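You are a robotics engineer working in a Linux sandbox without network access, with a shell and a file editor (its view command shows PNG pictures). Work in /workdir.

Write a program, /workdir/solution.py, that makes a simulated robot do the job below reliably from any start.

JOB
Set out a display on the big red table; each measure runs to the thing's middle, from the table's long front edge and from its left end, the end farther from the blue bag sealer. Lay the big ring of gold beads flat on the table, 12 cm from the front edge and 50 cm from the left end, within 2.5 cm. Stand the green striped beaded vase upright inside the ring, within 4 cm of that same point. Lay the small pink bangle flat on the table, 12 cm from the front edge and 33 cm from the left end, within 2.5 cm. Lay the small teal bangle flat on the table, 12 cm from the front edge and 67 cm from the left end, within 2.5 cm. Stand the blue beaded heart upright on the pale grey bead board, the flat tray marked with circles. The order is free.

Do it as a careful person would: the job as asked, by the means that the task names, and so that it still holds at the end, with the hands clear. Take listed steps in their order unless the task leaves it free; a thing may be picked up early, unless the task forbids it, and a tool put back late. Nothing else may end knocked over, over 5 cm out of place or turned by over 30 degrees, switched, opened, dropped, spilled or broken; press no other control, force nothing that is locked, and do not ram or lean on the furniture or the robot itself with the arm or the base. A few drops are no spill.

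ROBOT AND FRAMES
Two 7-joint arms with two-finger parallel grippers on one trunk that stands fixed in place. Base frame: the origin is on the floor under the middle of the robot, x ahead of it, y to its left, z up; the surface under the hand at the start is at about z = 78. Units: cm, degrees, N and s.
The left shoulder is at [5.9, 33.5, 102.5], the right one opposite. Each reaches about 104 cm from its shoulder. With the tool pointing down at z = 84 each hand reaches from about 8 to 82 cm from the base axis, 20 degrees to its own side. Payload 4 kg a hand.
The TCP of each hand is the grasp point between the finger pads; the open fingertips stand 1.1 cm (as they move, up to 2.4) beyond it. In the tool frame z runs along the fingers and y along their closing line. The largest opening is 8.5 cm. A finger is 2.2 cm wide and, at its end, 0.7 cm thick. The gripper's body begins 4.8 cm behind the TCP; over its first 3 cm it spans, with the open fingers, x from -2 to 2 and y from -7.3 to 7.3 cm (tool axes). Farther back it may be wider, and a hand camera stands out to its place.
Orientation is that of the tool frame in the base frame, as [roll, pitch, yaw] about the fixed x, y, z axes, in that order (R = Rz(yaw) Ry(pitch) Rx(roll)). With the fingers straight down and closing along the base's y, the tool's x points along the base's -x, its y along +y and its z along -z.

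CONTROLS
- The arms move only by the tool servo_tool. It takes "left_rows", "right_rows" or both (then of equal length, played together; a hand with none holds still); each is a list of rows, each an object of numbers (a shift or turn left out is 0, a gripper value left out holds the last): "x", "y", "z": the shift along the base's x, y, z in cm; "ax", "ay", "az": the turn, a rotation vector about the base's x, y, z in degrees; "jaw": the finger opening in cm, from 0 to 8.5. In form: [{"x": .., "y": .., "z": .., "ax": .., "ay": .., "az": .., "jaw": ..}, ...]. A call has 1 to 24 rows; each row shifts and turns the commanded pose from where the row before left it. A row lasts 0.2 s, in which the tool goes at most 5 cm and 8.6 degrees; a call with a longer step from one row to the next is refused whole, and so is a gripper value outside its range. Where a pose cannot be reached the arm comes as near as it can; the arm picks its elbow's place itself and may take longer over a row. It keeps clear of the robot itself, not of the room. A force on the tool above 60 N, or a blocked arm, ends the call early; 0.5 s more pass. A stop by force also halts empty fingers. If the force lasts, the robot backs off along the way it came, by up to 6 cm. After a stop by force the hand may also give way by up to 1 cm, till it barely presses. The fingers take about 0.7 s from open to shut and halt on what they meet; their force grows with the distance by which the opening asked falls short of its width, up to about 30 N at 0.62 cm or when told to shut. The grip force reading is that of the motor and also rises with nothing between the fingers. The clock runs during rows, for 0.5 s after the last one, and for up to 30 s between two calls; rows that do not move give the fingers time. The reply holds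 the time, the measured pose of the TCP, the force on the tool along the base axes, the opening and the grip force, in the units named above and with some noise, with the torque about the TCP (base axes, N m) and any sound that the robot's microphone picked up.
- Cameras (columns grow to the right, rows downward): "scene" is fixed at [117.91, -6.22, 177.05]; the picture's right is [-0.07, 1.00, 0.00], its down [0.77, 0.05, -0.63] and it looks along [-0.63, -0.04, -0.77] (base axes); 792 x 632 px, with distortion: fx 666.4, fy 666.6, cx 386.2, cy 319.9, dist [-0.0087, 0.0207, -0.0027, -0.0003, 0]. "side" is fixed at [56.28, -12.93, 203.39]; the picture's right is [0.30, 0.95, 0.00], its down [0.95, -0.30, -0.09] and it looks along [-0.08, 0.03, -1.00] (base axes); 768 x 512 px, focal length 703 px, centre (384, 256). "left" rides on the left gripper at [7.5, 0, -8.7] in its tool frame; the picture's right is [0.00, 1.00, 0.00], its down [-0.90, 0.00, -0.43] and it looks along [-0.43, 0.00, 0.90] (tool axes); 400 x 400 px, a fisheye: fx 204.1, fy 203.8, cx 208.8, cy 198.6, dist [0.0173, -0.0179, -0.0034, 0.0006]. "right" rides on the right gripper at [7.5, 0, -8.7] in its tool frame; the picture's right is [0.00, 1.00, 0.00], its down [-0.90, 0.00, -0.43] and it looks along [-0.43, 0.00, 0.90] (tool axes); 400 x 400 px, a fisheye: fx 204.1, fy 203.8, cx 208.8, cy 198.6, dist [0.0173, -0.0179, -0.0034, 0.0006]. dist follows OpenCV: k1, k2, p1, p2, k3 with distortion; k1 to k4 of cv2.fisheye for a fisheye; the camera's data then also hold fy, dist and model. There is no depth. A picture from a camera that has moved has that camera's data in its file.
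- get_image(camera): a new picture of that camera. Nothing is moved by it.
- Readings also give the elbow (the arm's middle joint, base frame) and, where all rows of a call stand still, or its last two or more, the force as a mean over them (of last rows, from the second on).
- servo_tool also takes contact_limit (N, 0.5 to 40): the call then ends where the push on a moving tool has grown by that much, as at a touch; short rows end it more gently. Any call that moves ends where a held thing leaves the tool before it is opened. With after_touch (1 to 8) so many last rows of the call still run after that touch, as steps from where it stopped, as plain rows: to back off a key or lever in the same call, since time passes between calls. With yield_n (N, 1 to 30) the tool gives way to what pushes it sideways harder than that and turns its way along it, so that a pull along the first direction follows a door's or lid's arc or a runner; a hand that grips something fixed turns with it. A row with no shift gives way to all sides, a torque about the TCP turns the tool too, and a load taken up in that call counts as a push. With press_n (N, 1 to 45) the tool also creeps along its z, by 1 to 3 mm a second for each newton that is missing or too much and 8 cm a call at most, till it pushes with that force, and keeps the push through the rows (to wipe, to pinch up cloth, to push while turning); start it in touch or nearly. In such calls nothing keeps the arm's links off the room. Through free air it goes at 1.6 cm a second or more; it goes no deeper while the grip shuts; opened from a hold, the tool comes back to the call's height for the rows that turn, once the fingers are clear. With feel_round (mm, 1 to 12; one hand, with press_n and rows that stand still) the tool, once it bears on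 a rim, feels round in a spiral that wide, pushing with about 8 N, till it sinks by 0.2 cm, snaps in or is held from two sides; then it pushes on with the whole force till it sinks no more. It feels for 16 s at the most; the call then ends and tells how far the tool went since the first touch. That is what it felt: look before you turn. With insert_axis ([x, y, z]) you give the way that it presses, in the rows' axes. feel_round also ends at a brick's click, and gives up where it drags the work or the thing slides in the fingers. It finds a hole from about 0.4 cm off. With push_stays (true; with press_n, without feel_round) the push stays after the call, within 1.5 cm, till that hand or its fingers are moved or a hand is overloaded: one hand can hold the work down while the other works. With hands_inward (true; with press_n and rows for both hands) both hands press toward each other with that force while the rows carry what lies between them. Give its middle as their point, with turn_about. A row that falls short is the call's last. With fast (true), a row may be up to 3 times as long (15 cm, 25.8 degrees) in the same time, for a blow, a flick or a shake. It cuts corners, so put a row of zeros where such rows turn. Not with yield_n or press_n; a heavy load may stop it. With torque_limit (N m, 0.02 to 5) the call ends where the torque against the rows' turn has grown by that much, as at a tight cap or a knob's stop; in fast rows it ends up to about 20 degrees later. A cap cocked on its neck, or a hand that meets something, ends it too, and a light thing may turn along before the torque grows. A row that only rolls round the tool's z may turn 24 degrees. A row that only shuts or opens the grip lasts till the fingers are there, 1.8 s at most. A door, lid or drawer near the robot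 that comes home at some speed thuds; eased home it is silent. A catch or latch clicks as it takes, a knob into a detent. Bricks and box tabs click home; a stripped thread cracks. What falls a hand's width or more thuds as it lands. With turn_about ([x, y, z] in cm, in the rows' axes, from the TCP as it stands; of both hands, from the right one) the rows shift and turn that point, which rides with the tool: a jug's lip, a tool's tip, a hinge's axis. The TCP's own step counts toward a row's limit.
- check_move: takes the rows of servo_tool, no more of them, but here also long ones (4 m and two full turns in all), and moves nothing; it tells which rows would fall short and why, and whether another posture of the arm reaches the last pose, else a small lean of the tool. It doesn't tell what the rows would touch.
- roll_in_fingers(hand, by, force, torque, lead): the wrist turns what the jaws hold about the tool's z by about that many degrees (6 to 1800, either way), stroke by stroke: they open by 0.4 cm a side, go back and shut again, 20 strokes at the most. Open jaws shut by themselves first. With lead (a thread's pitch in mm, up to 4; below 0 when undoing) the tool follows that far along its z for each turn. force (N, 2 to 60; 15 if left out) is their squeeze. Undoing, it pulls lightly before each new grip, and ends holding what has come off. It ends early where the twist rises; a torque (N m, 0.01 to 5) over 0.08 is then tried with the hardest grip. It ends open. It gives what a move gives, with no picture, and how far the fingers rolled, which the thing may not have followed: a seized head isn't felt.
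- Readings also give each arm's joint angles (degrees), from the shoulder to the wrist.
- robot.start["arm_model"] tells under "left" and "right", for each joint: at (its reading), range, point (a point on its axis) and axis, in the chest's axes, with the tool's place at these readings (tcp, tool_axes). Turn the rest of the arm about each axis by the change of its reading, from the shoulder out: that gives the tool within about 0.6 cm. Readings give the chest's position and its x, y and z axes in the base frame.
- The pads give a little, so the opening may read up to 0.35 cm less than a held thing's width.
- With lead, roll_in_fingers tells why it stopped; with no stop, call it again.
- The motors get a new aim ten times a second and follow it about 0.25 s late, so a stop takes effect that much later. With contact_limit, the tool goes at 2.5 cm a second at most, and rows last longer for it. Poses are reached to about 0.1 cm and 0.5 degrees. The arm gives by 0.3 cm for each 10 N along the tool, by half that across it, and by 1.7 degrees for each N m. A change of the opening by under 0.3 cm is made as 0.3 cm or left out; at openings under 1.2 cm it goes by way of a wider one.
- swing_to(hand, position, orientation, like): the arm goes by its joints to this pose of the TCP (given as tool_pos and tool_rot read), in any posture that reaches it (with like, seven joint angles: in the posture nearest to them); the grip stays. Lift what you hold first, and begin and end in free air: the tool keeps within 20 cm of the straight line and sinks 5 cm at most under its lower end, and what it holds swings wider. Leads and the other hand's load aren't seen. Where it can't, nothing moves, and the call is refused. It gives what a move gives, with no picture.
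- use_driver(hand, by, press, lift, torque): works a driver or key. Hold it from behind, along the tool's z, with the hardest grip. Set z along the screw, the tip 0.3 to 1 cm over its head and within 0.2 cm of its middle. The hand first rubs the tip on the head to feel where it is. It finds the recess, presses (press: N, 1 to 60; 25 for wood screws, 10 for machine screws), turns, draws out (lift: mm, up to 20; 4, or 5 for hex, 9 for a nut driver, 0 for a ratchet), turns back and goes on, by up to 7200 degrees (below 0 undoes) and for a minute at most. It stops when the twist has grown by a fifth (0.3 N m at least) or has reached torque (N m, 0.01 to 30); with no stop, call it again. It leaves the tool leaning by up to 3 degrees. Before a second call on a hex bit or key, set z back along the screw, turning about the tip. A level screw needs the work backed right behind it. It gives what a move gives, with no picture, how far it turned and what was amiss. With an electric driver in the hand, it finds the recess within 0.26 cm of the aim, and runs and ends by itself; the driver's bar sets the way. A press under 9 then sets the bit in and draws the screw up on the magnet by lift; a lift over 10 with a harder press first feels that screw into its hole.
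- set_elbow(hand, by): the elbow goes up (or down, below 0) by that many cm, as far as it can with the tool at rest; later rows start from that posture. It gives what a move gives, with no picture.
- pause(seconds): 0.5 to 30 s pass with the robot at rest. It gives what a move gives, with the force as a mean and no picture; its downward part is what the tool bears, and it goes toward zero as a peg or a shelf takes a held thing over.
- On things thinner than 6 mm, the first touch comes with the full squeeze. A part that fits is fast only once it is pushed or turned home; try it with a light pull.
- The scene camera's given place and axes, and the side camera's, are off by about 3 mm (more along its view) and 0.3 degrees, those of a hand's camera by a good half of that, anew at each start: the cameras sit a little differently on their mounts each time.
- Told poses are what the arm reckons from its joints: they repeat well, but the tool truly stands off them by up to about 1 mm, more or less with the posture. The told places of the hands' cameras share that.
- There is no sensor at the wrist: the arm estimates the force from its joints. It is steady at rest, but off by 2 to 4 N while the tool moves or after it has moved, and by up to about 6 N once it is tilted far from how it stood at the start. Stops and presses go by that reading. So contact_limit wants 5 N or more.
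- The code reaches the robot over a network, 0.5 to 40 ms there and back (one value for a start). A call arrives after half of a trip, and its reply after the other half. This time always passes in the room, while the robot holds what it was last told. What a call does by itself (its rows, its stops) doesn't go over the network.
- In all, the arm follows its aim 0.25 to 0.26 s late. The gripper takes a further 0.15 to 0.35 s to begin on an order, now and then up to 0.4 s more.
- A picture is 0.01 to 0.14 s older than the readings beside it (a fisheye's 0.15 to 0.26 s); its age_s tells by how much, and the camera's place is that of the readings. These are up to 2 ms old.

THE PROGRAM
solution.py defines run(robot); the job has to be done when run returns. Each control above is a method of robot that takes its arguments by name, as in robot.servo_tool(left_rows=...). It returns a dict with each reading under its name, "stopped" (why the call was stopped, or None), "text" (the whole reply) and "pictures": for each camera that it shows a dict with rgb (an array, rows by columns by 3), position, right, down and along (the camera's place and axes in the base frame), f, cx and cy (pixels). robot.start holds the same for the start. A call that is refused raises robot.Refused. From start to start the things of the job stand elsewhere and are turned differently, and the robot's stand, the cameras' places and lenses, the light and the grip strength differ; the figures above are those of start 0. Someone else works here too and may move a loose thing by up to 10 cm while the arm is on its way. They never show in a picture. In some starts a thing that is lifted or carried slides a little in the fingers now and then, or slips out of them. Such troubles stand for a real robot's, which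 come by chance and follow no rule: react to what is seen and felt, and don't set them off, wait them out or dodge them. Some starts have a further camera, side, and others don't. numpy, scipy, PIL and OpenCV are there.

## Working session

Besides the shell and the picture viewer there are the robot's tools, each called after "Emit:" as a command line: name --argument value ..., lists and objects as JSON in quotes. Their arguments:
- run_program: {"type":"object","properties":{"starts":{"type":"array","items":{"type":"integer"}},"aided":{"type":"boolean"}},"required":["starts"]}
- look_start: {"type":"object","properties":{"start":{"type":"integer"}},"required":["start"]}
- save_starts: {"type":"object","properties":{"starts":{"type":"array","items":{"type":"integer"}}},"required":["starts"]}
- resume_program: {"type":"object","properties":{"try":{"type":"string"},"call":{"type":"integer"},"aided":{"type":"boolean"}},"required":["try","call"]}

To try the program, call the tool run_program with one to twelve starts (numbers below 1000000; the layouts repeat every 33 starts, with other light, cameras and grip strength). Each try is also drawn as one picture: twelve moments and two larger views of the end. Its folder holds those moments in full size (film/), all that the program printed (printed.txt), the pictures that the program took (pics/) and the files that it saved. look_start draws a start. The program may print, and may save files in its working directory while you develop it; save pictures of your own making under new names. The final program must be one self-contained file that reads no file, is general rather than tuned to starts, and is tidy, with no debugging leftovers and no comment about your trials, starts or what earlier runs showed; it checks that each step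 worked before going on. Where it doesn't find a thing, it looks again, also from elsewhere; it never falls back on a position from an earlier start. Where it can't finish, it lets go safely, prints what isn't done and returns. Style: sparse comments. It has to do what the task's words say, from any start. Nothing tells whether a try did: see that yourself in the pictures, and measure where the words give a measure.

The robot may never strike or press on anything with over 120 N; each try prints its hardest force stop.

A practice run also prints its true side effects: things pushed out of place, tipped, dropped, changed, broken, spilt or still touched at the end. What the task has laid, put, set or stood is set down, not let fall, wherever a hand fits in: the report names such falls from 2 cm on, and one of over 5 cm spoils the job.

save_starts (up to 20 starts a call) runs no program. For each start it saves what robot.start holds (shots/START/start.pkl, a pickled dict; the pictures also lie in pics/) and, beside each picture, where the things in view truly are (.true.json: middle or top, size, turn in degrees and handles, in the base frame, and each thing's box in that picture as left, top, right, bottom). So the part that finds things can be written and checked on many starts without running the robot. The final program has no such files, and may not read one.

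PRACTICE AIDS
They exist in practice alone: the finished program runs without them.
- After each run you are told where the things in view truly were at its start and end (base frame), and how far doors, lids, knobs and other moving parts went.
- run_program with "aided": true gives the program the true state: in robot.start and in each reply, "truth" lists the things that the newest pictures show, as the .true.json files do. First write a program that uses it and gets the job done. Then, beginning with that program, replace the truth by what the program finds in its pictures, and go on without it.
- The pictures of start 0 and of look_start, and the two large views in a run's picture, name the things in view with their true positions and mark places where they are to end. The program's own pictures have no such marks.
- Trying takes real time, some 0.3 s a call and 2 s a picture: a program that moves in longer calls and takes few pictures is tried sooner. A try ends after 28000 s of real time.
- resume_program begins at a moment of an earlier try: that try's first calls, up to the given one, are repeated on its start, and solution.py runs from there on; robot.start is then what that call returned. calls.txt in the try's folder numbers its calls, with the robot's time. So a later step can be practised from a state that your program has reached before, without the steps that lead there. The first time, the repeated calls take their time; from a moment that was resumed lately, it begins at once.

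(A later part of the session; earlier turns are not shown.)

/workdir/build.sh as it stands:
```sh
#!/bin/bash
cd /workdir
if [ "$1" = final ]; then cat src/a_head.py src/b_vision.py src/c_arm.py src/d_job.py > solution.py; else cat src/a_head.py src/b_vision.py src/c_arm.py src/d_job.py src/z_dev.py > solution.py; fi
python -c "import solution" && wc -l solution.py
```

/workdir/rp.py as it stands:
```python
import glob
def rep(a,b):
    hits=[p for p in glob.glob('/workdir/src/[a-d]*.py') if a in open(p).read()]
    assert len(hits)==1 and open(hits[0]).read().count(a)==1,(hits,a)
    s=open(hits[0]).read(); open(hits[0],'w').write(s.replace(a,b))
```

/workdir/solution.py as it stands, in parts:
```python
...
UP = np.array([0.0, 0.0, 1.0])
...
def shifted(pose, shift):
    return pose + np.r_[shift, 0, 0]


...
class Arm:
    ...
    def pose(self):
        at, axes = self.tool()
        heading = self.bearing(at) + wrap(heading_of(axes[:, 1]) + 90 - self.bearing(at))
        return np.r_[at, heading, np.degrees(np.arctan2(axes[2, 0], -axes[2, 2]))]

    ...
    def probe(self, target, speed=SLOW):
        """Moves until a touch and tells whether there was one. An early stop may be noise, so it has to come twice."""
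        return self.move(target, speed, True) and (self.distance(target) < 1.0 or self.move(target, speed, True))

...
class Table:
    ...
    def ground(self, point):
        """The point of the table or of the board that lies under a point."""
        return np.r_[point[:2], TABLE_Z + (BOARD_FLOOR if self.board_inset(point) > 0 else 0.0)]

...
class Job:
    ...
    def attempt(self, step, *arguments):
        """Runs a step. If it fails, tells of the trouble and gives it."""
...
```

Emit:
run_program --starts '[115,116,117,142]' --aided true

```text
start 115: the program ran to its end; ended at 459 s after 303 calls; force stops 0; side effects: none; picture: runs/041_start115/film.png
truly, at the start (base frame, cm): bead ring middle [52.8, -13.2, 79.0], turned 38.0 degrees; threading table front edge top [52.5, -9.0, 78.0], turned -90.0 degrees; striped beaded vase middle [51.4, -51.8, 93.4], turned 26.0 degrees; bead bangle middle [76.5, 0.0, 79.1], turned -90.0 degrees; bead bangle middle [77.0, -10.0, 79.1], turned -90.0 degrees; beaded heart middle [56.3, 43.8, 83.4], turned -176.0 degrees; bead board top [76.5, -5.0, 78.5], turned -90.0 degrees; jar lid middle [73.5, -28.5, 87.4], turned -90.0 degrees
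truly, at the end (base frame, cm): bead ring middle [52.0, 6.5, 79.0], turned 56.0 degrees; threading table front edge top [52.5, -9.0, 78.0], turned -90.0 degrees; striped beaded vase middle [52.2, 6.8, 93.4], turned 87.0 degrees; bead bangle middle [51.9, 22.9, 78.6], turned -22.0 degrees; bead bangle middle [52.1, -10.8, 78.6], turned -133.0 degrees; beaded heart middle [75.4, -4.7, 83.9], turned 151.0 degrees; bead board top [76.5, -5.0, 78.5], turned -90.0 degrees; jar lid middle [73.5, -28.5, 87.4], turned -90.0 degrees
truly, parts that move: bag sealer power switch turns from -28 (shut) to 28 (open) degrees: -28 at the start, -28 to -28 on the way, -28 at the end; bag sealer time dial turns from 0 (shut) to 180 (open) degrees: 0 at the start, 0 to 0 on the way, 0 at the end; bead gauge power switch turns from -28 (shut) to 28 (open) degrees: -28 at the start, -28 to -28 on the way, -28 at the end; counting scale tare button slides from 0 (shut) to 2 (open) mm: -0 at the start, -0 to -0 on the way, -0 at the end; bead spinner power switch turns from -28 (shut) to 28 (open) degrees: -28 at the start, -28 to -28 on the way, -28 at the end; bag sealer arm turns from -13 (shut) to 0 (open) degrees: -13 at the start, -13 to -13 on the way, -13 at the end
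spoil ring [ 4. -0.]
the ring has moved
spoil pink [ 1. -5.]
the pink has gone from under the hand
spoil teal [-0. -2.]
spoil heart [-2. -1.]
spoil board [ 4. -5.]
spoil vase [-6.  7.]
the vase has moved
The display is set out.

start 116: the program ran to its end; ended at 431 s after 278 calls; force stops 0; side effects: none; picture: runs/041_start116/film.png
truly, at the start (base frame, cm): bead ring middle [48.6, -14.1, 79.0], turned 140.0 degrees; threading table front edge top [52.5, -14.0, 78.0], turned -90.0 degrees; striped beaded vase middle [52.4, -68.0, 93.4], turned 80.0 degrees; bead bangle middle [77.2, -5.0, 79.1], turned -90.0 degrees; bead bangle middle [77.7, -15.0, 79.1], turned -90.0 degrees; beaded heart middle [47.3, 32.9, 83.4], turned -126.0 degrees; bead board top [77.2, -10.0, 78.5], turned -90.0 degrees; beaded duck middle [70.1, 16.6, 81.7], turned -110.0 degrees; jar lid middle [74.2, -33.5, 87.4], turned -90.0 degrees; thread spool middle [74.2, 9.0, 80.2], turned -90.0 degrees; bead cup middle [74.2, 25.0, 81.8], turned -90.0 degrees
truly, at the end (base frame, cm): bead ring middle [52.1, 1.0, 79.0], turned 152.0 degrees; threading table front edge top [52.5, -14.0, 78.0], turned -90.0 degrees; striped beaded vase middle [52.4, 1.1, 93.4], turned 154.0 degrees; bead bangle middle [52.2, 18.1, 78.6], turned -84.0 degrees; bead bangle middle [52.2, -15.9, 78.6], turned -91.0 degrees; beaded heart middle [77.1, -10.1, 83.9], turned -162.0 degrees; bead board top [77.2, -10.0, 78.5], turned -90.0 degrees; jar lid middle [74.2, -33.5, 87.4], turned -90.0 degrees
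truly, parts that move: bag sealer power switch turns from -28 (shut) to 28 (open) degrees: -28 at the start, -28 to -28 on the way, -28 at the end; bag sealer time dial turns from 0 (shut) to 180 (open) degrees: 0 at the start, 0 to 0 on the way, 0 at the end; bead gauge power switch turns from -28 (shut) to 28 (open) degrees: -28 at the start, -28 to -28 on the way, -28 at the end; counting scale tare button slides from 0 (shut) to 2 (open) mm: -0 at the start, -0 to -0 on the way, -0 at the end; bead spinner power switch turns from -28 (shut) to 28 (open) degrees: -28 at the start, -28 to -28 on the way, -28 at the end; bag sealer arm turns from -13 (shut) to 0 (open) degrees: -13 at the start, -13 to -13 on the way, -13 at the end
spoil ring [7. 6.]
the ring has moved
spoil pink [ 4. -1.]
the pink has gone from under the hand
spoil teal [-6.  5.]
the teal has moved
spoil heart [ 1. -2.]
spoil board [6. 2.]
spoil vase [-7.  1.]
the vase has moved
The display is set out.

start 117: the program ran to its end; ended at 393 s after 255 calls; force stops 0; side effects: none; picture: runs/041_start117/film.png
truly, at the start (base frame, cm): bead ring middle [43.6, -22.4, 79.0], turned 68.0 degrees; threading table front edge top [47.5, -9.0, 78.0], turned -90.0 degrees; striped beaded vase middle [51.3, -49.9, 93.4], turned -129.0 degrees; bead bangle middle [77.4, 0.0, 79.1], turned -90.0 degrees; bead bangle middle [77.9, -10.0, 79.1], turned -90.0 degrees; beaded heart middle [59.1, 42.0, 83.4], turned -27.0 degrees; bead board top [77.4, -5.0, 78.5], turned -90.0 degrees; jar lid middle [74.4, -28.5, 87.4], turned -90.0 degrees; bag sealer time dial middle [67.1, -38.5, 83.2], turned to 0.0 degrees (shut 0.0, open 180.0); beaded duck middle [70.3, 21.6, 81.7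], turned -110.0 degrees
truly, at the end (base frame, cm): bead ring middle [47.5, 6.1, 79.0], turned 94.0 degrees; threading table front edge top [47.5, -9.0, 78.0], turned -90.0 degrees; striped beaded vase middle [47.6, 6.9, 93.4], turned -65.0 degrees; bead bangle middle [46.9, 22.7, 78.6], turned -100.0 degrees; bead bangle middle [47.4, -11.2, 78.6], turned -116.0 degrees; beaded heart middle [76.7, -5.2, 83.9], turned -29.0 degrees; bead board top [77.4, -5.0, 78.5], turned -90.0 degrees; jar lid middle [74.4, -28.5, 87.4], turned -90.0 degrees; bag sealer time dial middle [67.1, -38.5, 83.2], turned to 0.0 degrees (shut 0.0, open 180.0)
truly, parts that move: bag sealer time dial turns from 0 (shut) to 180 (open) degrees: 0 at the start, 0 to 0 on the way, 0 at the end; bag sealer power switch turns from -28 (shut) to 28 (open) degrees: -28 at the start, -28 to -28 on the way, -28 at the end; bag sealer arm turns from -13 (shut) to 0 (open) degrees: -13 at the start, -13 to -13 on the way, -13 at the end; bead gauge power switch turns from -28 (shut) to 28 (open) degrees: -28 at the start, -28 to -28 on the way, -28 at the end; bead spinner power switch turns from -28 (shut) to 28 (open) degrees: -28 at the start, -28 to -28 on the way, -28 at the end; counting scale tare button slides from 0 (shut) to 2 (open) mm: -0 at the start, -0 to -0 on the way, -0 at the end
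spoil ring [ 4. -0.]
the ring has moved
spoil pink [ 1. -5.]
the pink has gone from under the hand
spoil teal [-0. -2.]
spoil heart [-2. -1.]
spoil board [ 4. -5.]
spoil vase [-6.  7.]
the vase has moved
The display is set out.

start 142: the program ran to its end; ended at 449 s after 301 calls; force stops 0; side effects: none; picture: runs/041_start142/film.png
truly, at the start (base frame, cm): bead ring middle [52.5, -13.2, 79.0], turned -137.0 degrees; threading table front edge top [47.5, -4.0, 78.0], turned -90.0 degrees; striped beaded vase middle [43.6, -40.9, 93.4], turned -109.0 degrees; bead bangle middle [79.5, 5.0, 79.1], turned -90.0 degrees; bead bangle middle [80.0, -5.0, 79.1], turned -90.0 degrees; beaded heart middle [44.5, 39.9, 83.4], turned 180.0 degrees; bead board top [79.5, 0.0, 78.5], turned -90.0 degrees; bag sealer time dial middle [67.1, -33.5, 83.2], turned to 0.0 degrees (shut 0.0, open 180.0); jar lid middle [76.5, -23.5, 87.4], turned -90.0 degrees
truly, at the end (base frame, cm): bead ring middle [47.2, 10.4, 79.0], turned -114.0 degrees; threading table front edge top [47.5, -4.0, 78.0], turned -90.0 degrees; striped beaded vase middle [46.9, 10.0, 93.4], turned -42.0 degrees; bead bangle middle [47.4, 28.0, 78.6], turned -30.0 degrees; bead bangle middle [47.2, -6.8, 78.6], turned -82.0 degrees; beaded heart middle [78.9, -0.2, 83.9], turned -156.0 degrees; bead board top [79.5, 0.0, 78.5], turned -90.0 degrees; bag sealer time dial middle [67.1, -33.5, 83.2], turned to 0.0 degrees (shut 0.0, open 180.0); jar lid middle [76.5, -23.5, 87.4], turned -90.0 degrees
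truly, parts that move: bag sealer time dial turns from 0 (shut) to 180 (open) degrees: 0 at the start, 0 to 0 on the way, 0 at the end; bag sealer arm turns from -13 (shut) to 0 (open) degrees: -13 at the start, -13 to -13 on the way, -13 at the end; bag sealer power switch turns from -28 (shut) to 28 (open) degrees: -28 at the start, -28 to -28 on the way, -28 at the end; bead gauge power switch turns from -28 (shut) to 28 (open) degrees: -28 at the start, -28 to -28 on the way, -28 at the end; bead gauge thumb lever turns from 0 (shut) to 17 (open) degrees: -0 at the start, -0 to -0 on the way, -0 at the end; bead spinner power switch turns from -28 (shut) to 28 (open) degrees: -28 at the start, -28 to -28 on the way, -28 at the end; counting scale tare button slides from 0 (shut) to 2 (open) mm: -0 at the start, -0 to -0 on the way, -0 at the end
spoil ring [7. 6.]
the ring has gone from under the hand
spoil pink [ 4. -1.]
the pink has gone from under the hand
spoil teal [-6.  5.]
the teal has moved
spoil heart [ 1. -2.]
spoil board [6. 2.]
there is no room to set the heart down
spoil vase [-7.  1.]
the left arm finds no clear way
The display is set out.
```

```bash
cd /workdir; python - <<'E'
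from rp import rep
rep("""            arm.probe(shifted(arm.pose(), self.table.ground(foot) - foot - 1.5 * UP))
""","""            self.attempt(arm.probe, shifted(arm.pose(), self.table.ground(foot) - foot - 1.5 * UP))
""")
E
./build.sh final; awk 'length>120{print FNR": "length}' solution.py; grep -n "#" solution.py; grep -n -i "open(\|pickle\|truth\|trial\b\|start[0-9]" solution.py; cp -r src src_v5; cp solution.py solution_v5.py
```

```text
1227 solution.py
30:SIDEWAYS = 55  # how far inward a level hand points from its arm
31:FAST, STEADY, SLOW = 4.5, 2.2, 0.8  # cm a row
150:# parts: convex pieces in the thing's colour; middle: its height; weave: the widest break in that colour
158:# balls: its bulk; width: where it is gripped; play: by how much a sound grip's opening may change;
159:# jaw: the opening that clears it; lift: how high it is carried; stride: how far between checks of the grip
804:    elif name == 'heart':  # fallen, it fits between the fingers only at its point
819:    if load.taken_fallen():  # a fallen heart is tipped up only once it lies straight ahead of the arm
1040:        if name == 'vase':  # seen from the side, its distance is less sure than it was from above
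362:    return next(filter(None, (fit_hoop(view, hoop, ground, *trial) for trial in trials)), None)
```

Emit:
run_program --starts '[330,331,332,333,334,335,336,337,338,339,340]'

```text
start 330: the program ran to its end; ended at 294 s after 199 calls; force stops 0; side effects: none; picture: runs/042_start330/film.png
truly, at the start (base frame, cm): bead ring middle [44.6, -12.8, 79.0], turned -168.0 degrees; threading table front edge top [47.5, -9.0, 78.0], turned -90.0 degrees; striped beaded vase middle [52.4, -35.6, 93.4], turned -55.0 degrees; bead bangle middle [69.8, 0.0, 79.1], turned -90.0 degrees; bead bangle middle [70.3, -10.0, 79.1], turned -90.0 degrees; beaded heart middle [37.9, 33.9, 83.4], turned -90.0 degrees; bead board top [69.8, -5.0, 78.5], turned -90.0 degrees; jar lid middle [66.8, -28.5, 87.4], turned -90.0 degrees; screw-top jar middle [66.8, -28.5, 82.9], turned -90.0 degrees; beaded pen pot middle [71.8, -22.0, 82.3], turned -90.0 degrees; beaded duck middle [62.7, 21.5, 81.7], turned -110.0 degrees; bead board middle [69.8, -5.0, 78.6], turned -90.0 degrees; bag sealer time dial middle [67.1, -38.5, 83.2], turned to 0.0 degrees (shut 0.0, open 180.0); thread spool middle [66.8, 14.0, 80.2], turned -90.0 degrees; bead cup middle [66.8, 30.0, 81.8], turned -90.0 degrees
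truly, at the end (base frame, cm): bead ring middle [47.0, 6.1, 79.0], turned -153.0 degrees; threading table front edge top [47.5, -9.0, 78.0], turned -90.0 degrees; striped beaded vase middle [47.1, 6.0, 93.4], turned -9.0 degrees; bead bangle middle [47.1, 23.2, 78.6], turned -60.0 degrees; bead bangle middle [47.1, -10.5, 78.6], turned -101.0 degrees; beaded heart middle [69.9, -4.4, 83.9], turned 149.0 degrees; bead board top [69.8, -5.0, 78.5], turned -90.0 degrees; jar lid middle [66.8, -28.5, 87.4], turned -90.0 degrees; screw-top jar middle [66.8, -28.5, 82.9], turned -90.0 degrees; bag sealer time dial middle [67.1, -38.5, 83.2], turned to 0.0 degrees (shut 0.0, open 180.0); beaded duck middle [62.7, 21.5, 81.7], turned -110.0 degrees; bead cup middle [66.8, 30.0, 81.8], turned -90.0 degrees
truly, parts that move: bag sealer time dial turns from 0 (shut) to 180 (open) degrees: 0 at the start, 0 to 0 on the way, 0 at the end; counting scale tare button slides from 0 (shut) to 2 (open) mm: -0 at the start, -0 to -0 on the way, -0 at the end; bag sealer power switch turns from -28 (shut) to 28 (open) degrees: -28 at the start, -28 to -28 on the way, -28 at the end; bag sealer arm turns from -13 (shut) to 0 (open) degrees: -13 at the start, -13 to -13 on the way, -13 at the end
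The display is set out.

start 331: the program ran to its end; ended at 322 s after 206 calls; force stops 0; side effects: none; picture: runs/042_start331/film.png
truly, at the start (base frame, cm): bead ring middle [57.3, -18.7, 79.0], turned -4.0 degrees; threading table front edge top [57.5, -9.0, 78.0], turned -90.0 degrees; striped beaded vase middle [53.6, -64.4, 93.4], turned 111.0 degrees; bead bangle middle [81.4, 0.0, 79.1], turned -90.0 degrees; bead bangle middle [81.9, -10.0, 79.1], turned -90.0 degrees; beaded heart middle [60.6, 35.5, 83.4], turned 169.0 degrees; bead board top [81.4, -5.0, 78.5], turned -90.0 degrees; beaded duck middle [74.3, 21.6, 81.7], turned -110.0 degrees
truly, at the end (base frame, cm): bead ring middle [57.1, 6.1, 79.0], turned 18.0 degrees; threading table front edge top [57.5, -9.0, 78.0], turned -90.0 degrees; striped beaded vase middle [57.2, 5.8, 93.4], turned -179.0 degrees; bead bangle middle [57.2, 23.1, 78.6], turned -9.0 degrees; bead bangle middle [57.0, -10.8, 78.6], turned -89.0 degrees; beaded heart middle [81.3, -4.9, 83.9], turned 153.0 degrees; bead board top [81.4, -5.0, 78.5], turned -90.0 degrees; jar lid middle [78.4, -28.5, 87.4], turned -90.0 degrees
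truly, parts that move: bag sealer power switch turns from -28 (shut) to 28 (open) degrees: -28 at the start, -28 to -28 on the way, -28 at the end; bag sealer time dial turns from 0 (shut) to 180 (open) degrees: 0 at the start, 0 to 0 on the way, 0 at the end; counting scale tare button slides from 0 (shut) to 2 (open) mm: -0 at the start, -0 to -0 on the way, -0 at the end; bead spinner power switch turns from -28 (shut) to 28 (open) degrees: -28 at the start, -28 to -28 on the way, -28 at the end; bag sealer arm turns from -13 (shut) to 0 (open) degrees: -13 at the start, -13 to -13 on the way, -13 at the end
The display is set out.

start 332: the program ran to its end; ended at 306 s after 203 calls; force stops 0; side effects: none; picture: runs/042_start332/film.png
truly, at the start (base frame, cm): bead ring middle [43.0, -13.7, 79.0], turned -74.0 degrees; threading table front edge top [47.5, -9.0, 78.0], turned -90.0 degrees; striped beaded vase middle [53.2, -63.0, 93.4], turned -78.0 degrees; bead bangle middle [71.6, 0.0, 79.1], turned -90.0 degrees; bead bangle middle [72.1, -10.0, 79.1], turned -90.0 degrees; beaded heart middle [48.4, 41.4, 83.4], turned 62.0 degrees; bead board top [71.6, -5.0, 78.5], turned -90.0 degrees; jar lid middle [68.6, -28.5, 87.4], turned -90.0 degrees; bag sealer time dial middle [67.1, -38.5, 83.2], turned to 0.0 degrees (shut 0.0, open 180.0); screw-top jar middle [68.6, -28.5, 82.9], turned -90.0 degrees; beaded pen pot middle [73.6, -22.0, 82.3], turned -90.0 degrees; beaded duck middle [64.5, 21.6, 81.7], turned -110.0 degrees; thread spool middle [68.6, 14.0, 80.2], turned -90.0 degrees; bead cup middle [68.6, 30.0, 81.8], turned -90.0 degrees; bead board middle [71.6, -5.0, 78.6], turned -90.0 degrees
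truly, at the end (base frame, cm): bead ring middle [47.2, 5.9, 79.0], turned -53.0 degrees; threading table front edge top [47.5, -9.0, 78.0], turned -90.0 degrees; striped beaded vase middle [47.1, 5.9, 93.4], turned -4.0 degrees; bead bangle middle [47.2, 23.2, 78.6], turned -73.0 degrees; bead bangle middle [47.0, -10.9, 78.6], turned -91.0 degrees; beaded heart middle [71.4, -4.9, 83.9], turned -30.0 degrees; bead board top [71.6, -5.0, 78.5], turned -90.0 degrees; jar lid middle [68.6, -28.5, 87.4], turned -90.0 degrees; bag sealer time dial middle [67.1, -38.5, 83.2], turned to 0.0 degrees (shut 0.0, open 180.0); screw-top jar middle [68.6, -28.5, 82.9], turned -90.0 degrees; beaded duck middle [64.5, 21.6, 81.7], turned -110.0 degrees; bead cup middle [68.6, 30.0, 81.8], turned -90.0 degrees
truly, parts that move: bag sealer time dial turns from 0 (shut) to 180 (open) degrees: 0 at the start, 0 to 0 on the way, 0 at the end; bag sealer power switch turns from -28 (shut) to 28 (open) degrees: -28 at the start, -28 to -28 on the way, -28 at the end; counting scale tare button slides from 0 (shut) to 2 (open) mm: -0 at the start, -0 to -0 on the way, -0 at the end; bead spinner power switch turns from -28 (shut) to 28 (open) degrees: -28 at the start, -28 to -28 on the way, -28 at the end; bag sealer arm turns from -13 (shut) to 0 (open) degrees: -13 at the start, -13 to -13 on the way, -13 at the end
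The display is set out.

start 333: the program ran to its end; ended at 324 s after 205 calls; force stops 0; side effects: none; picture: runs/042_start333/film.png
truly, at the start (base frame, cm): bead ring middle [57.2, -19.0, 79.0], turned 53.0 degrees; threading table front edge top [52.5, -14.0, 78.0], turned -90.0 degrees; striped beaded vase middle [56.3, -59.7, 93.4], turned 175.0 degrees; bead bangle middle [82.8, -5.0, 79.1], turned -90.0 degrees; bead bangle middle [83.3, -15.0, 79.1], turned -90.0 degrees; beaded heart middle [58.8, 37.2, 83.4], turned 23.0 degrees; bead board top [82.8, -10.0, 78.5], turned -90.0 degrees
truly, at the end (base frame, cm): bead ring middle [52.2, 0.7, 79.0], turned 74.0 degrees; threading table front edge top [52.5, -14.0, 78.0], turned -90.0 degrees; striped beaded vase middle [52.2, 0.7, 93.4], turned -122.0 degrees; bead bangle middle [52.2, 17.9, 78.6], turned -1.0 degrees; bead bangle middle [52.0, -15.5, 78.6], turned -150.0 degrees; beaded heart middle [83.1, -10.1, 83.9], turned -29.0 degrees; bead board top [82.8, -10.0, 78.5], turned -90.0 degrees
truly, parts that move: bag sealer power switch turns from -28 (shut) to 28 (open) degrees: -28 at the start, -28 to -28 on the way, -28 at the end; bag sealer time dial turns from 0 (shut) to 180 (open) degrees: 0 at the start, 0 to 0 on the way, 0 at the end; bead gauge power switch turns from -28 (shut) to 28 (open) degrees: -28 at the start, -28 to -28 on the way, -28 at the end; bead spinner power switch turns from -28 (shut) to 28 (open) degrees: -28 at the start, -28 to -28 on the way, -28 at the end; counting scale tare button slides from 0 (shut) to 2 (open) mm: -0 at the start, -0 to -0 on the way, -0 at the end; bag sealer arm turns from -13 (shut) to 0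 (open) degrees: -13 at the start, -13 to -13 on the way, -13 at the end
The display is set out.

start 334: the program ran to its end; ended at 314 s after 207 calls; force stops 0; side effects: none; picture: runs/042_start334/film.png
truly, at the start (base frame, cm): bead ring middle [56.1, -16.0, 79.0], turned -58.0 degrees; threading table front edge top [52.5, -14.0, 78.0], turned -90.0 degrees; striped beaded vase middle [45.9, -51.9, 93.4], turned -5.0 degrees; bead bangle middle [76.6, -5.0, 79.1], turned -90.0 degrees; bead bangle middle [77.1, -15.0, 79.1], turned -90.0 degrees; beaded heart middle [46.9, 36.1, 83.4], turned -123.0 degrees; bead board top [76.6, -10.0, 78.5], turned -90.0 degrees; jar lid middle [73.6, -33.5, 87.4], turned -90.0 degrees
truly, at the end (base frame, cm): bead ring middle [52.3, 1.5, 79.0], turned -42.0 degrees; threading table front edge top [52.5, -14.0, 78.0], turned -90.0 degrees; striped beaded vase middle [52.4, 2.3, 93.4], turned 57.0 degrees; bead bangle middle [51.9, 18.9, 78.6], turned -71.0 degrees; bead bangle middle [52.1, -15.2, 78.6], turned -125.0 degrees; beaded heart middle [76.5, -9.5, 83.9], turned 152.0 degrees; bead board top [76.6, -10.0, 78.5], turned -90.0 degrees; jar lid middle [73.6, -33.5, 87.4], turned -90.0 degrees
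truly, parts that move: bag sealer time dial turns from 0 (shut) to 180 (open) degrees: 0 at the start, 0 to 0 on the way, 0 at the end; counting scale tare button slides from 0 (shut) to 2 (open) mm: -0 at the start, -0 to -0 on the way, -0 at the end; bead spinner power switch turns from -28 (shut) to 28 (open) degrees: -28 at the start, -28 to -28 on the way, -28 at the end; bag sealer power switch turns from -28 (shut) to 28 (open) degrees: -28 at the start, -28 to -28 on the way, -28 at the end
The display is set out.

start 335: the program ran to its end; ended at 441 s after 288 calls; force stops 0; side effects: none; picture: runs/042_start335/film.png
truly, at the start (base frame, cm): bead ring middle [44.2, -9.6, 79.0], turned 54.0 degrees; threading table front edge top [47.5, -9.0, 78.0], turned -90.0 degrees; striped beaded vase middle [45.5, -37.6, 93.4], turned -169.0 degrees; bead bangle middle [75.0, 2.0, 79.1], turned -90.0 degrees; bead bangle middle [75.5, -8.0, 79.1], turned -90.0 degrees; beaded heart middle [43.0, 40.0, 83.4], turned -162.0 degrees; bead board top [75.0, -3.0, 78.5], turned -90.0 degrees; jar lid middle [72.0, -26.5, 87.4], turned -90.0 degrees; screw-top jar middle [72.0, -26.5, 82.9], turned -90.0 degrees
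truly, at the end (base frame, cm): bead ring middle [46.8, 6.3, 79.0], turned 68.0 degrees; threading table front edge top [47.5, -9.0, 78.0], turned -90.0 degrees; striped beaded vase middle [47.2, 5.9, 93.4], turned -151.0 degrees; bead bangle middle [46.8, 23.3, 78.6], turned -85.0 degrees; bead bangle middle [46.8, -10.4, 78.6], turned -128.0 degrees; beaded heart middle [74.5, -2.8, 83.9], turned 152.0 degrees; bead board top [75.0, -3.0, 78.5], turned -90.0 degrees; jar lid middle [72.0, -26.5, 87.4], turned -90.0 degrees; bag sealer time dial middle [67.1, -38.5, 83.2], turned to 0.0 degrees (shut 0.0, open 180.0); beaded duck middle [67.9, 23.5, 81.7], turned -110.0 degrees
truly, parts that move: bag sealer time dial turns from 0 (shut) to 180 (open) degrees: 0 at the start, 0 to 0 on the way, 0 at the end; bead gauge power switch turns from -28 (shut) to 28 (open) degrees: -28 at the start, -28 to -28 on the way, -28 at the end; bead spinner power switch turns from -28 (shut) to 28 (open) degrees: -28 at the start, -28 to -28 on the way, -28 at the end; counting scale tare button slides from 0 (shut) to 2 (open) mm: -0 at the start, -0 to -0 on the way, -0 at the end; bag sealer power switch turns from -28 (shut) to 28 (open) degrees: -28 at the start, -28 to -28 on the way, -28 at the end; bag sealer arm turns from -13 (shut) to 0 (open) degrees: -13 at the start, -13 to -13 on the way, -13 at the end
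the heart slipped
the heart slipped
The display is set out.

start 336: the program ran to its end; ended at 303 s after 197 calls; force stops 0; side effects: none; picture: runs/042_start336/film.png
truly, at the start (base frame, cm): bead ring middle [45.8, -20.5, 79.0], turned 91.0 degrees; threading table front edge top [52.5, -14.0, 78.0], turned -90.0 degrees; striped beaded vase middle [54.7, -39.5, 93.4], turned 31.0 degrees; bead bangle middle [82.9, -5.0, 79.1], turned -90.0 degrees; bead bangle middle [83.4, -15.0, 79.1], turned -90.0 degrees; beaded heart middle [64.3, 28.3, 83.4], turned 175.0 degrees; bead board top [82.9, -10.0, 78.5], turned -90.0 degrees
truly, at the end (base frame, cm): bead ring middle [52.4, 1.5, 79.0], turned 75.0 degrees; threading table front edge top [52.5, -14.0, 78.0], turned -90.0 degrees; striped beaded vase middle [52.6, 1.6, 93.4], turned 74.0 degrees; bead bangle middle [52.6, 18.3, 78.6], turned -9.0 degrees; bead bangle middle [52.4, -15.2, 78.6], turned -150.0 degrees; beaded heart middle [82.4, -9.9, 83.9], turned 150.0 degrees; bead board top [82.9, -10.0, 78.5], turned -90.0 degrees
truly, parts that move: bag sealer time dial turns from 0 (shut) to 180 (open) degrees: 0 at the start, 0 to 0 on the way, 0 at the end; bead gauge power switch turns from -28 (shut) to 28 (open) degrees: -28 at the start, -28 to -28 on the way, -28 at the end; bead spinner power switch turns from -28 (shut) to 28 (open) degrees: -28 at the start, -28 to -28 on the way, -28 at the end; counting scale tare button slides from 0 (shut) to 2 (open) mm: -0 at the start, -0 to -0 on the way, -0 at the end; bag sealer power switch turns from -28 (shut) to 28 (open) degrees: -28 at the start, -28 to -28 on the way, -28 at the end; bag sealer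 arm turns from -13 (shut) to 0 (open) degrees: -13 at the start, -13 to -13 on the way, -13 at the end
The display is set out.

start 337: the program ran to its end; ended at 314 s after 205 calls; force stops 0; side effects: none; picture: runs/042_start337/film.png
truly, at the start (base frame, cm): bead ring middle [47.1, -12.1, 79.0], turned 109.0 degrees; threading table front edge top [47.5, -9.0, 78.0], turned -90.0 degrees; striped beaded vase middle [55.1, -40.2, 93.4], turned -45.0 degrees; bead bangle middle [75.0, 3.7, 79.1], turned -90.0 degrees; bead bangle middle [75.5, -6.3, 79.1], turned -90.0 degrees; beaded heart middle [56.0, 42.1, 83.4], turned -151.0 degrees; bead board top [75.0, -1.3, 78.5], turned -90.0 degrees; jar lid middle [72.0, -24.8, 87.4], turned -90.0 degrees; bag sealer time dial middle [67.1, -38.5, 83.2], turned to 0.0 degrees (shut 0.0, open 180.0); screw-top jar middle [72.0, -24.8, 82.9], turned -90.0 degrees; beaded duck middle [67.9, 25.3, 81.7], turned -110.0 degrees
truly, at the end (base frame, cm): bead ring middle [47.2, 6.1, 79.0], turned 125.0 degrees; threading table front edge top [47.5, -9.0, 78.0], turned -90.0 degrees; striped beaded vase middle [47.3, 5.9, 93.4], turned 6.0 degrees; bead bangle middle [47.2, 23.0, 78.6], turned -99.0 degrees; bead bangle middle [47.2, -11.0, 78.6], turned -118.0 degrees; beaded heart middle [74.7, -0.8, 83.9], turned 155.0 degrees; bead board top [75.1, -1.3, 78.5], turned -90.0 degrees; jar lid middle [72.0, -24.8, 87.4], turned -90.0 degrees; bag sealer time dial middle [67.1, -38.5, 83.2], turned to 0.0 degrees (shut 0.0, open 180.0); beaded duck middle [67.9, 25.3, 81.7], turned -110.0 degrees
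truly, parts that move: bag sealer time dial turns from 0 (shut) to 180 (open) degrees: 0 at the start, 0 to 0 on the way, 0 at the end; bag sealer power switch turns from -28 (shut) to 28 (open) degrees: -28 at the start, -28 to -28 on the way, -28 at the end; bead spinner power switch turns from -28 (shut) to 28 (open) degrees: -28 at the start, -28 to -28 on the way, -28 at the end; bead gauge power switch turns from -28 (shut) to 28 (open) degrees: -28 at the start, -28 to -28 on the way, -28 at the end; counting scale tare button slides from 0 (shut) to 2 (open) mm: -0 at the start, -0 to -0 on the way, -0 at the end; bag sealer arm turns from -13 (shut) to 0 (open) degrees: -13 at the start, -13 to -13 on the way, -13 at the end
The display is set out.

start 338: the program ran to its end; ended at 318 s after 206 calls; force stops 0; side effects: none; picture: runs/042_start338/film.png
truly, at the start (base frame, cm): bead ring middle [49.2, -11.6, 79.0], turned -179.0 degrees; threading table front edge top [52.5, -14.0, 78.0], turned -90.0 degrees; striped beaded vase middle [51.5, -61.6, 93.4], turned 136.0 degrees; bead bangle middle [73.9, -5.0, 79.1], turned -90.0 degrees; bead bangle middle [74.4, -15.0, 79.1], turned -90.0 degrees; beaded heart middle [52.9, 38.6, 83.4], turned -44.0 degrees; bead board top [73.9, -10.0, 78.5], turned -90.0 degrees; beaded duck middle [66.8, 16.5, 81.7], turned -110.0 degrees; jar lid middle [70.9, -33.5, 87.4], turned -90.0 degrees; bead cup middle [70.9, 25.0, 81.8], turned -90.0 degrees; thread spool middle [70.9, 9.0, 80.2], turned -90.0 degrees; screw-top jar middle [70.9, -33.5, 82.9], turned -90.0 degrees
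truly, at the end (base frame, cm): bead ring middle [52.1, 0.6, 79.0], turned -172.0 degrees; threading table front edge top [52.5, -14.0, 78.0], turned -90.0 degrees; striped beaded vase middle [52.0, 0.9, 93.4], turned -156.0 degrees; bead bangle middle [52.1, 17.8, 78.6], turned -95.0 degrees; bead bangle middle [51.9, -16.2, 78.6], turned -102.0 degrees; beaded heart middle [74.1, -10.1, 83.9], turned -33.0 degrees; bead board top [73.9, -10.0, 78.5], turned -90.0 degrees; jar lid middle [70.9, -33.5, 87.4], turned -90.0 degrees; screw-top jar middle [70.9, -33.5, 82.9], turned -90.0 degrees
truly, parts that move: bag sealer power switch turns from -28 (shut) to 28 (open) degrees: -28 at the start, -28 to -28 on the way, -28 at the end; bag sealer time dial turns from 0 (shut) to 180 (open) degrees: 0 at the start, 0 to 0 on the way, 0 at the end; bead gauge power switch turns from -28 (shut) to 28 (open) degrees: -28 at the start, -28 to -28 on the way, -28 at the end; counting scale tare button slides from 0 (shut) to 2 (open) mm: -0 at the start, -0 to -0 on the way, -0 at the end; bag sealer arm turns from -13 (shut) to 0 (open) degrees: -13 at the start, -13 to -13 on the way, -13 at the end
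The display is set out.

start 339: the program ran to its end; ended at 267 s after 165 calls; force stops 0; side effects: none; picture: runs/042_start339/film.png
truly, at the start (base frame, cm): bead ring middle [49.1, -9.8, 79.0], turned -162.0 degrees; threading table front edge top [47.5, -4.0, 78.0], turned -90.0 degrees; striped beaded vase middle [46.5, -54.5, 93.4], turned 72.0 degrees; bead bangle middle [78.5, 5.0, 79.1], turned -90.0 degrees; bead bangle middle [79.0, -5.0, 79.1], turned -90.0 degrees; beaded heart middle [40.2, 42.9, 83.4], turned 101.0 degrees; bead board top [78.5, 0.0, 78.5], turned -90.0 degrees; beaded duck middle [71.4, 26.5, 81.7], turned -110.0 degrees; thread spool middle [75.5, 19.0, 80.2], turned -90.0 degrees
truly, at the end (base frame, cm): bead ring middle [46.9, 11.1, 79.0], turned -148.0 degrees; threading table front edge top [47.5, -4.0, 78.0], turned -90.0 degrees; striped beaded vase middle [47.1, 11.2, 93.4], turned 147.0 degrees; bead bangle middle [47.2, 28.1, 78.6], turned -9.0 degrees; bead bangle middle [46.8, -5.8, 78.6], turned -118.0 degrees; beaded heart middle [40.2, 42.9, 83.4], turned 101.0 degrees; bead board top [78.5, 0.0, 78.5], turned -90.0 degrees; bag sealer time dial middle [67.1, -33.5, 83.2], turned to 0.0 degrees (shut 0.0, open 180.0); jar lid middle [75.5, -23.5, 87.4], turned -90.0 degrees
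truly, parts that move: bag sealer time dial turns from 0 (shut) to 180 (open) degrees: 0 at the start, 0 to 0 on the way, 0 at the end; bag sealer power switch turns from -28 (shut) to 28 (open) degrees: -28 at the start, -28 to -28 on the way, -28 at the end; bead gauge power switch turns from -28 (shut) to 28 (open) degrees: -28 at the start, -28 to -28 on the way, -28 at the end; bead spinner power switch turns from -28 (shut) to 28 (open) degrees: -28 at the start, -28 to -28 on the way, -28 at the end; bag sealer arm turns from -13 (shut) to 0 (open) degrees: -13 at the start, -13 to -13 on the way, -13 at the end
Not done: stand the heart on the board

start 340: the program ran to its end; ended at 307 s after 203 calls; force stops 0; side effects: none; picture: runs/042_start340/film.png
truly, at the start (base frame, cm): bead ring middle [52.5, -13.2, 79.0], turned -137.0 degrees; threading table front edge top [47.5, -4.0, 78.0], turned -90.0 degrees; striped beaded vase middle [43.6, -40.9, 93.4], turned -109.0 degrees; bead bangle middle [79.5, 5.0, 79.1], turned -90.0 degrees; bead bangle middle [80.0, -5.0, 79.1], turned -90.0 degrees; beaded heart middle [44.5, 39.9, 83.4], turned 180.0 degrees; bead board top [79.5, 0.0, 78.5], turned -90.0 degrees; jar lid middle [76.5, -23.5, 87.4], turned -90.0 degrees; bag sealer time dial middle [67.1, -33.5, 83.2], turned to 0.0 degrees (shut 0.0, open 180.0); screw-top jar middle [76.5, -23.5, 82.9], turned -90.0 degrees
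truly, at the end (base frame, cm): bead ring middle [47.0, 11.0, 79.0], turned -113.0 degrees; threading table front edge top [47.5, -4.0, 78.0], turned -90.0 degrees; striped beaded vase middle [46.9, 10.9, 93.4], turned -42.0 degrees; bead bangle middle [47.0, 28.0, 78.6], turned -29.0 degrees; bead bangle middle [47.3, -6.1, 78.6], turned -113.0 degrees; beaded heart middle [77.4, 3.1, 83.9], turned 157.0 degrees; bead board top [79.5, 0.0, 78.5], turned -90.0 degrees; bag sealer time dial middle [67.1, -33.5, 83.2], turned to 0.0 degrees (shut 0.0, open 180.0); jar lid middle [76.5, -23.5, 87.4], turned -90.0 degrees
truly, parts that move: bag sealer time dial turns from 0 (shut) to 180 (open) degrees: 0 at the start, 0 to 0 on the way, 0 at the end; bag sealer arm turns from -13 (shut) to 0 (open) degrees: -13 at the start, -13 to -13 on the way, -13 at the end; bag sealer power switch turns from -28 (shut) to 28 (open) degrees: -28 at the start, -28 to -28 on the way, -28 at the end; bead gauge power switch turns from -28 (shut) to 28 (open) degrees: -28 at the start, -28 to -28 on the way, -28 at the end; bead spinner power switch turns from -28 (shut) to 28 (open) degrees: -28 at the start, -28 to -28 on the way, -28 at the end; counting scale tare button slides from 0 (shut) to 2 (open) mm: -0 at the start, -0 to -0 on the way, -0 at the end
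The display is set out.
```

```bash
cd /workdir; ls; cat build.sh; wc -l src/*; ls runs | tail -15; ls runs/042_start339
```

```text
aided_explore.py
build.sh
chk.py
common.py
events.py
exp
exp.sh
fitshape.py
kin.py
pics
rp.py
runs
shots
solution.py
solution_v5.py
src
src_old
src_v2
src_v3
src_v4
src_v5
start0
summ.py
t1.py
t10.py
t11.py
t12.py
t13.py
t14.py
t15.py
t16.py
t17.py
t18.py
t19.py
t2.py
t20.py
t21.py
t22.py
t23.py
t24.py
t25.py
t26.py
t27.py
t28.py
t29.py
t3.py
t30.py
t31.py
t32.py
t33.py
t34.py
t35.py
t36.py
t37.py
t38.py
t39.py
t4.py
t40.py
t41.py
t42.py
t43.py
t44.py
t45.py
t46.py
t5.py
t6.py
t7.py
t8.py
t9.py
tv.py
v
#!/bin/bash
cd /workdir
if [ "$1" = final ]; then cat src/a_head.py src/b_vision.py src/c_arm.py src/d_job.py > solution.py; else cat src/a_head.py src/b_vision.py src/c_arm.py src/d_job.py src/z_dev.py > solution.py; fi
python -c "import solution" && wc -l solution.py
  165 src/a_head.py
  306 src/b_vision.py
  202 src/c_arm.py
  554 src/d_job.py
   47 src/z_dev.py
 1274 total
041_start115
041_start116
041_start117
041_start142
042_start330
042_start331
042_start332
042_start333
042_start334
042_start335
042_start336
042_start337
042_start338
042_start339
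042_start340
calls.txt
film
film.png
pics
printed.txt
solution.py
```

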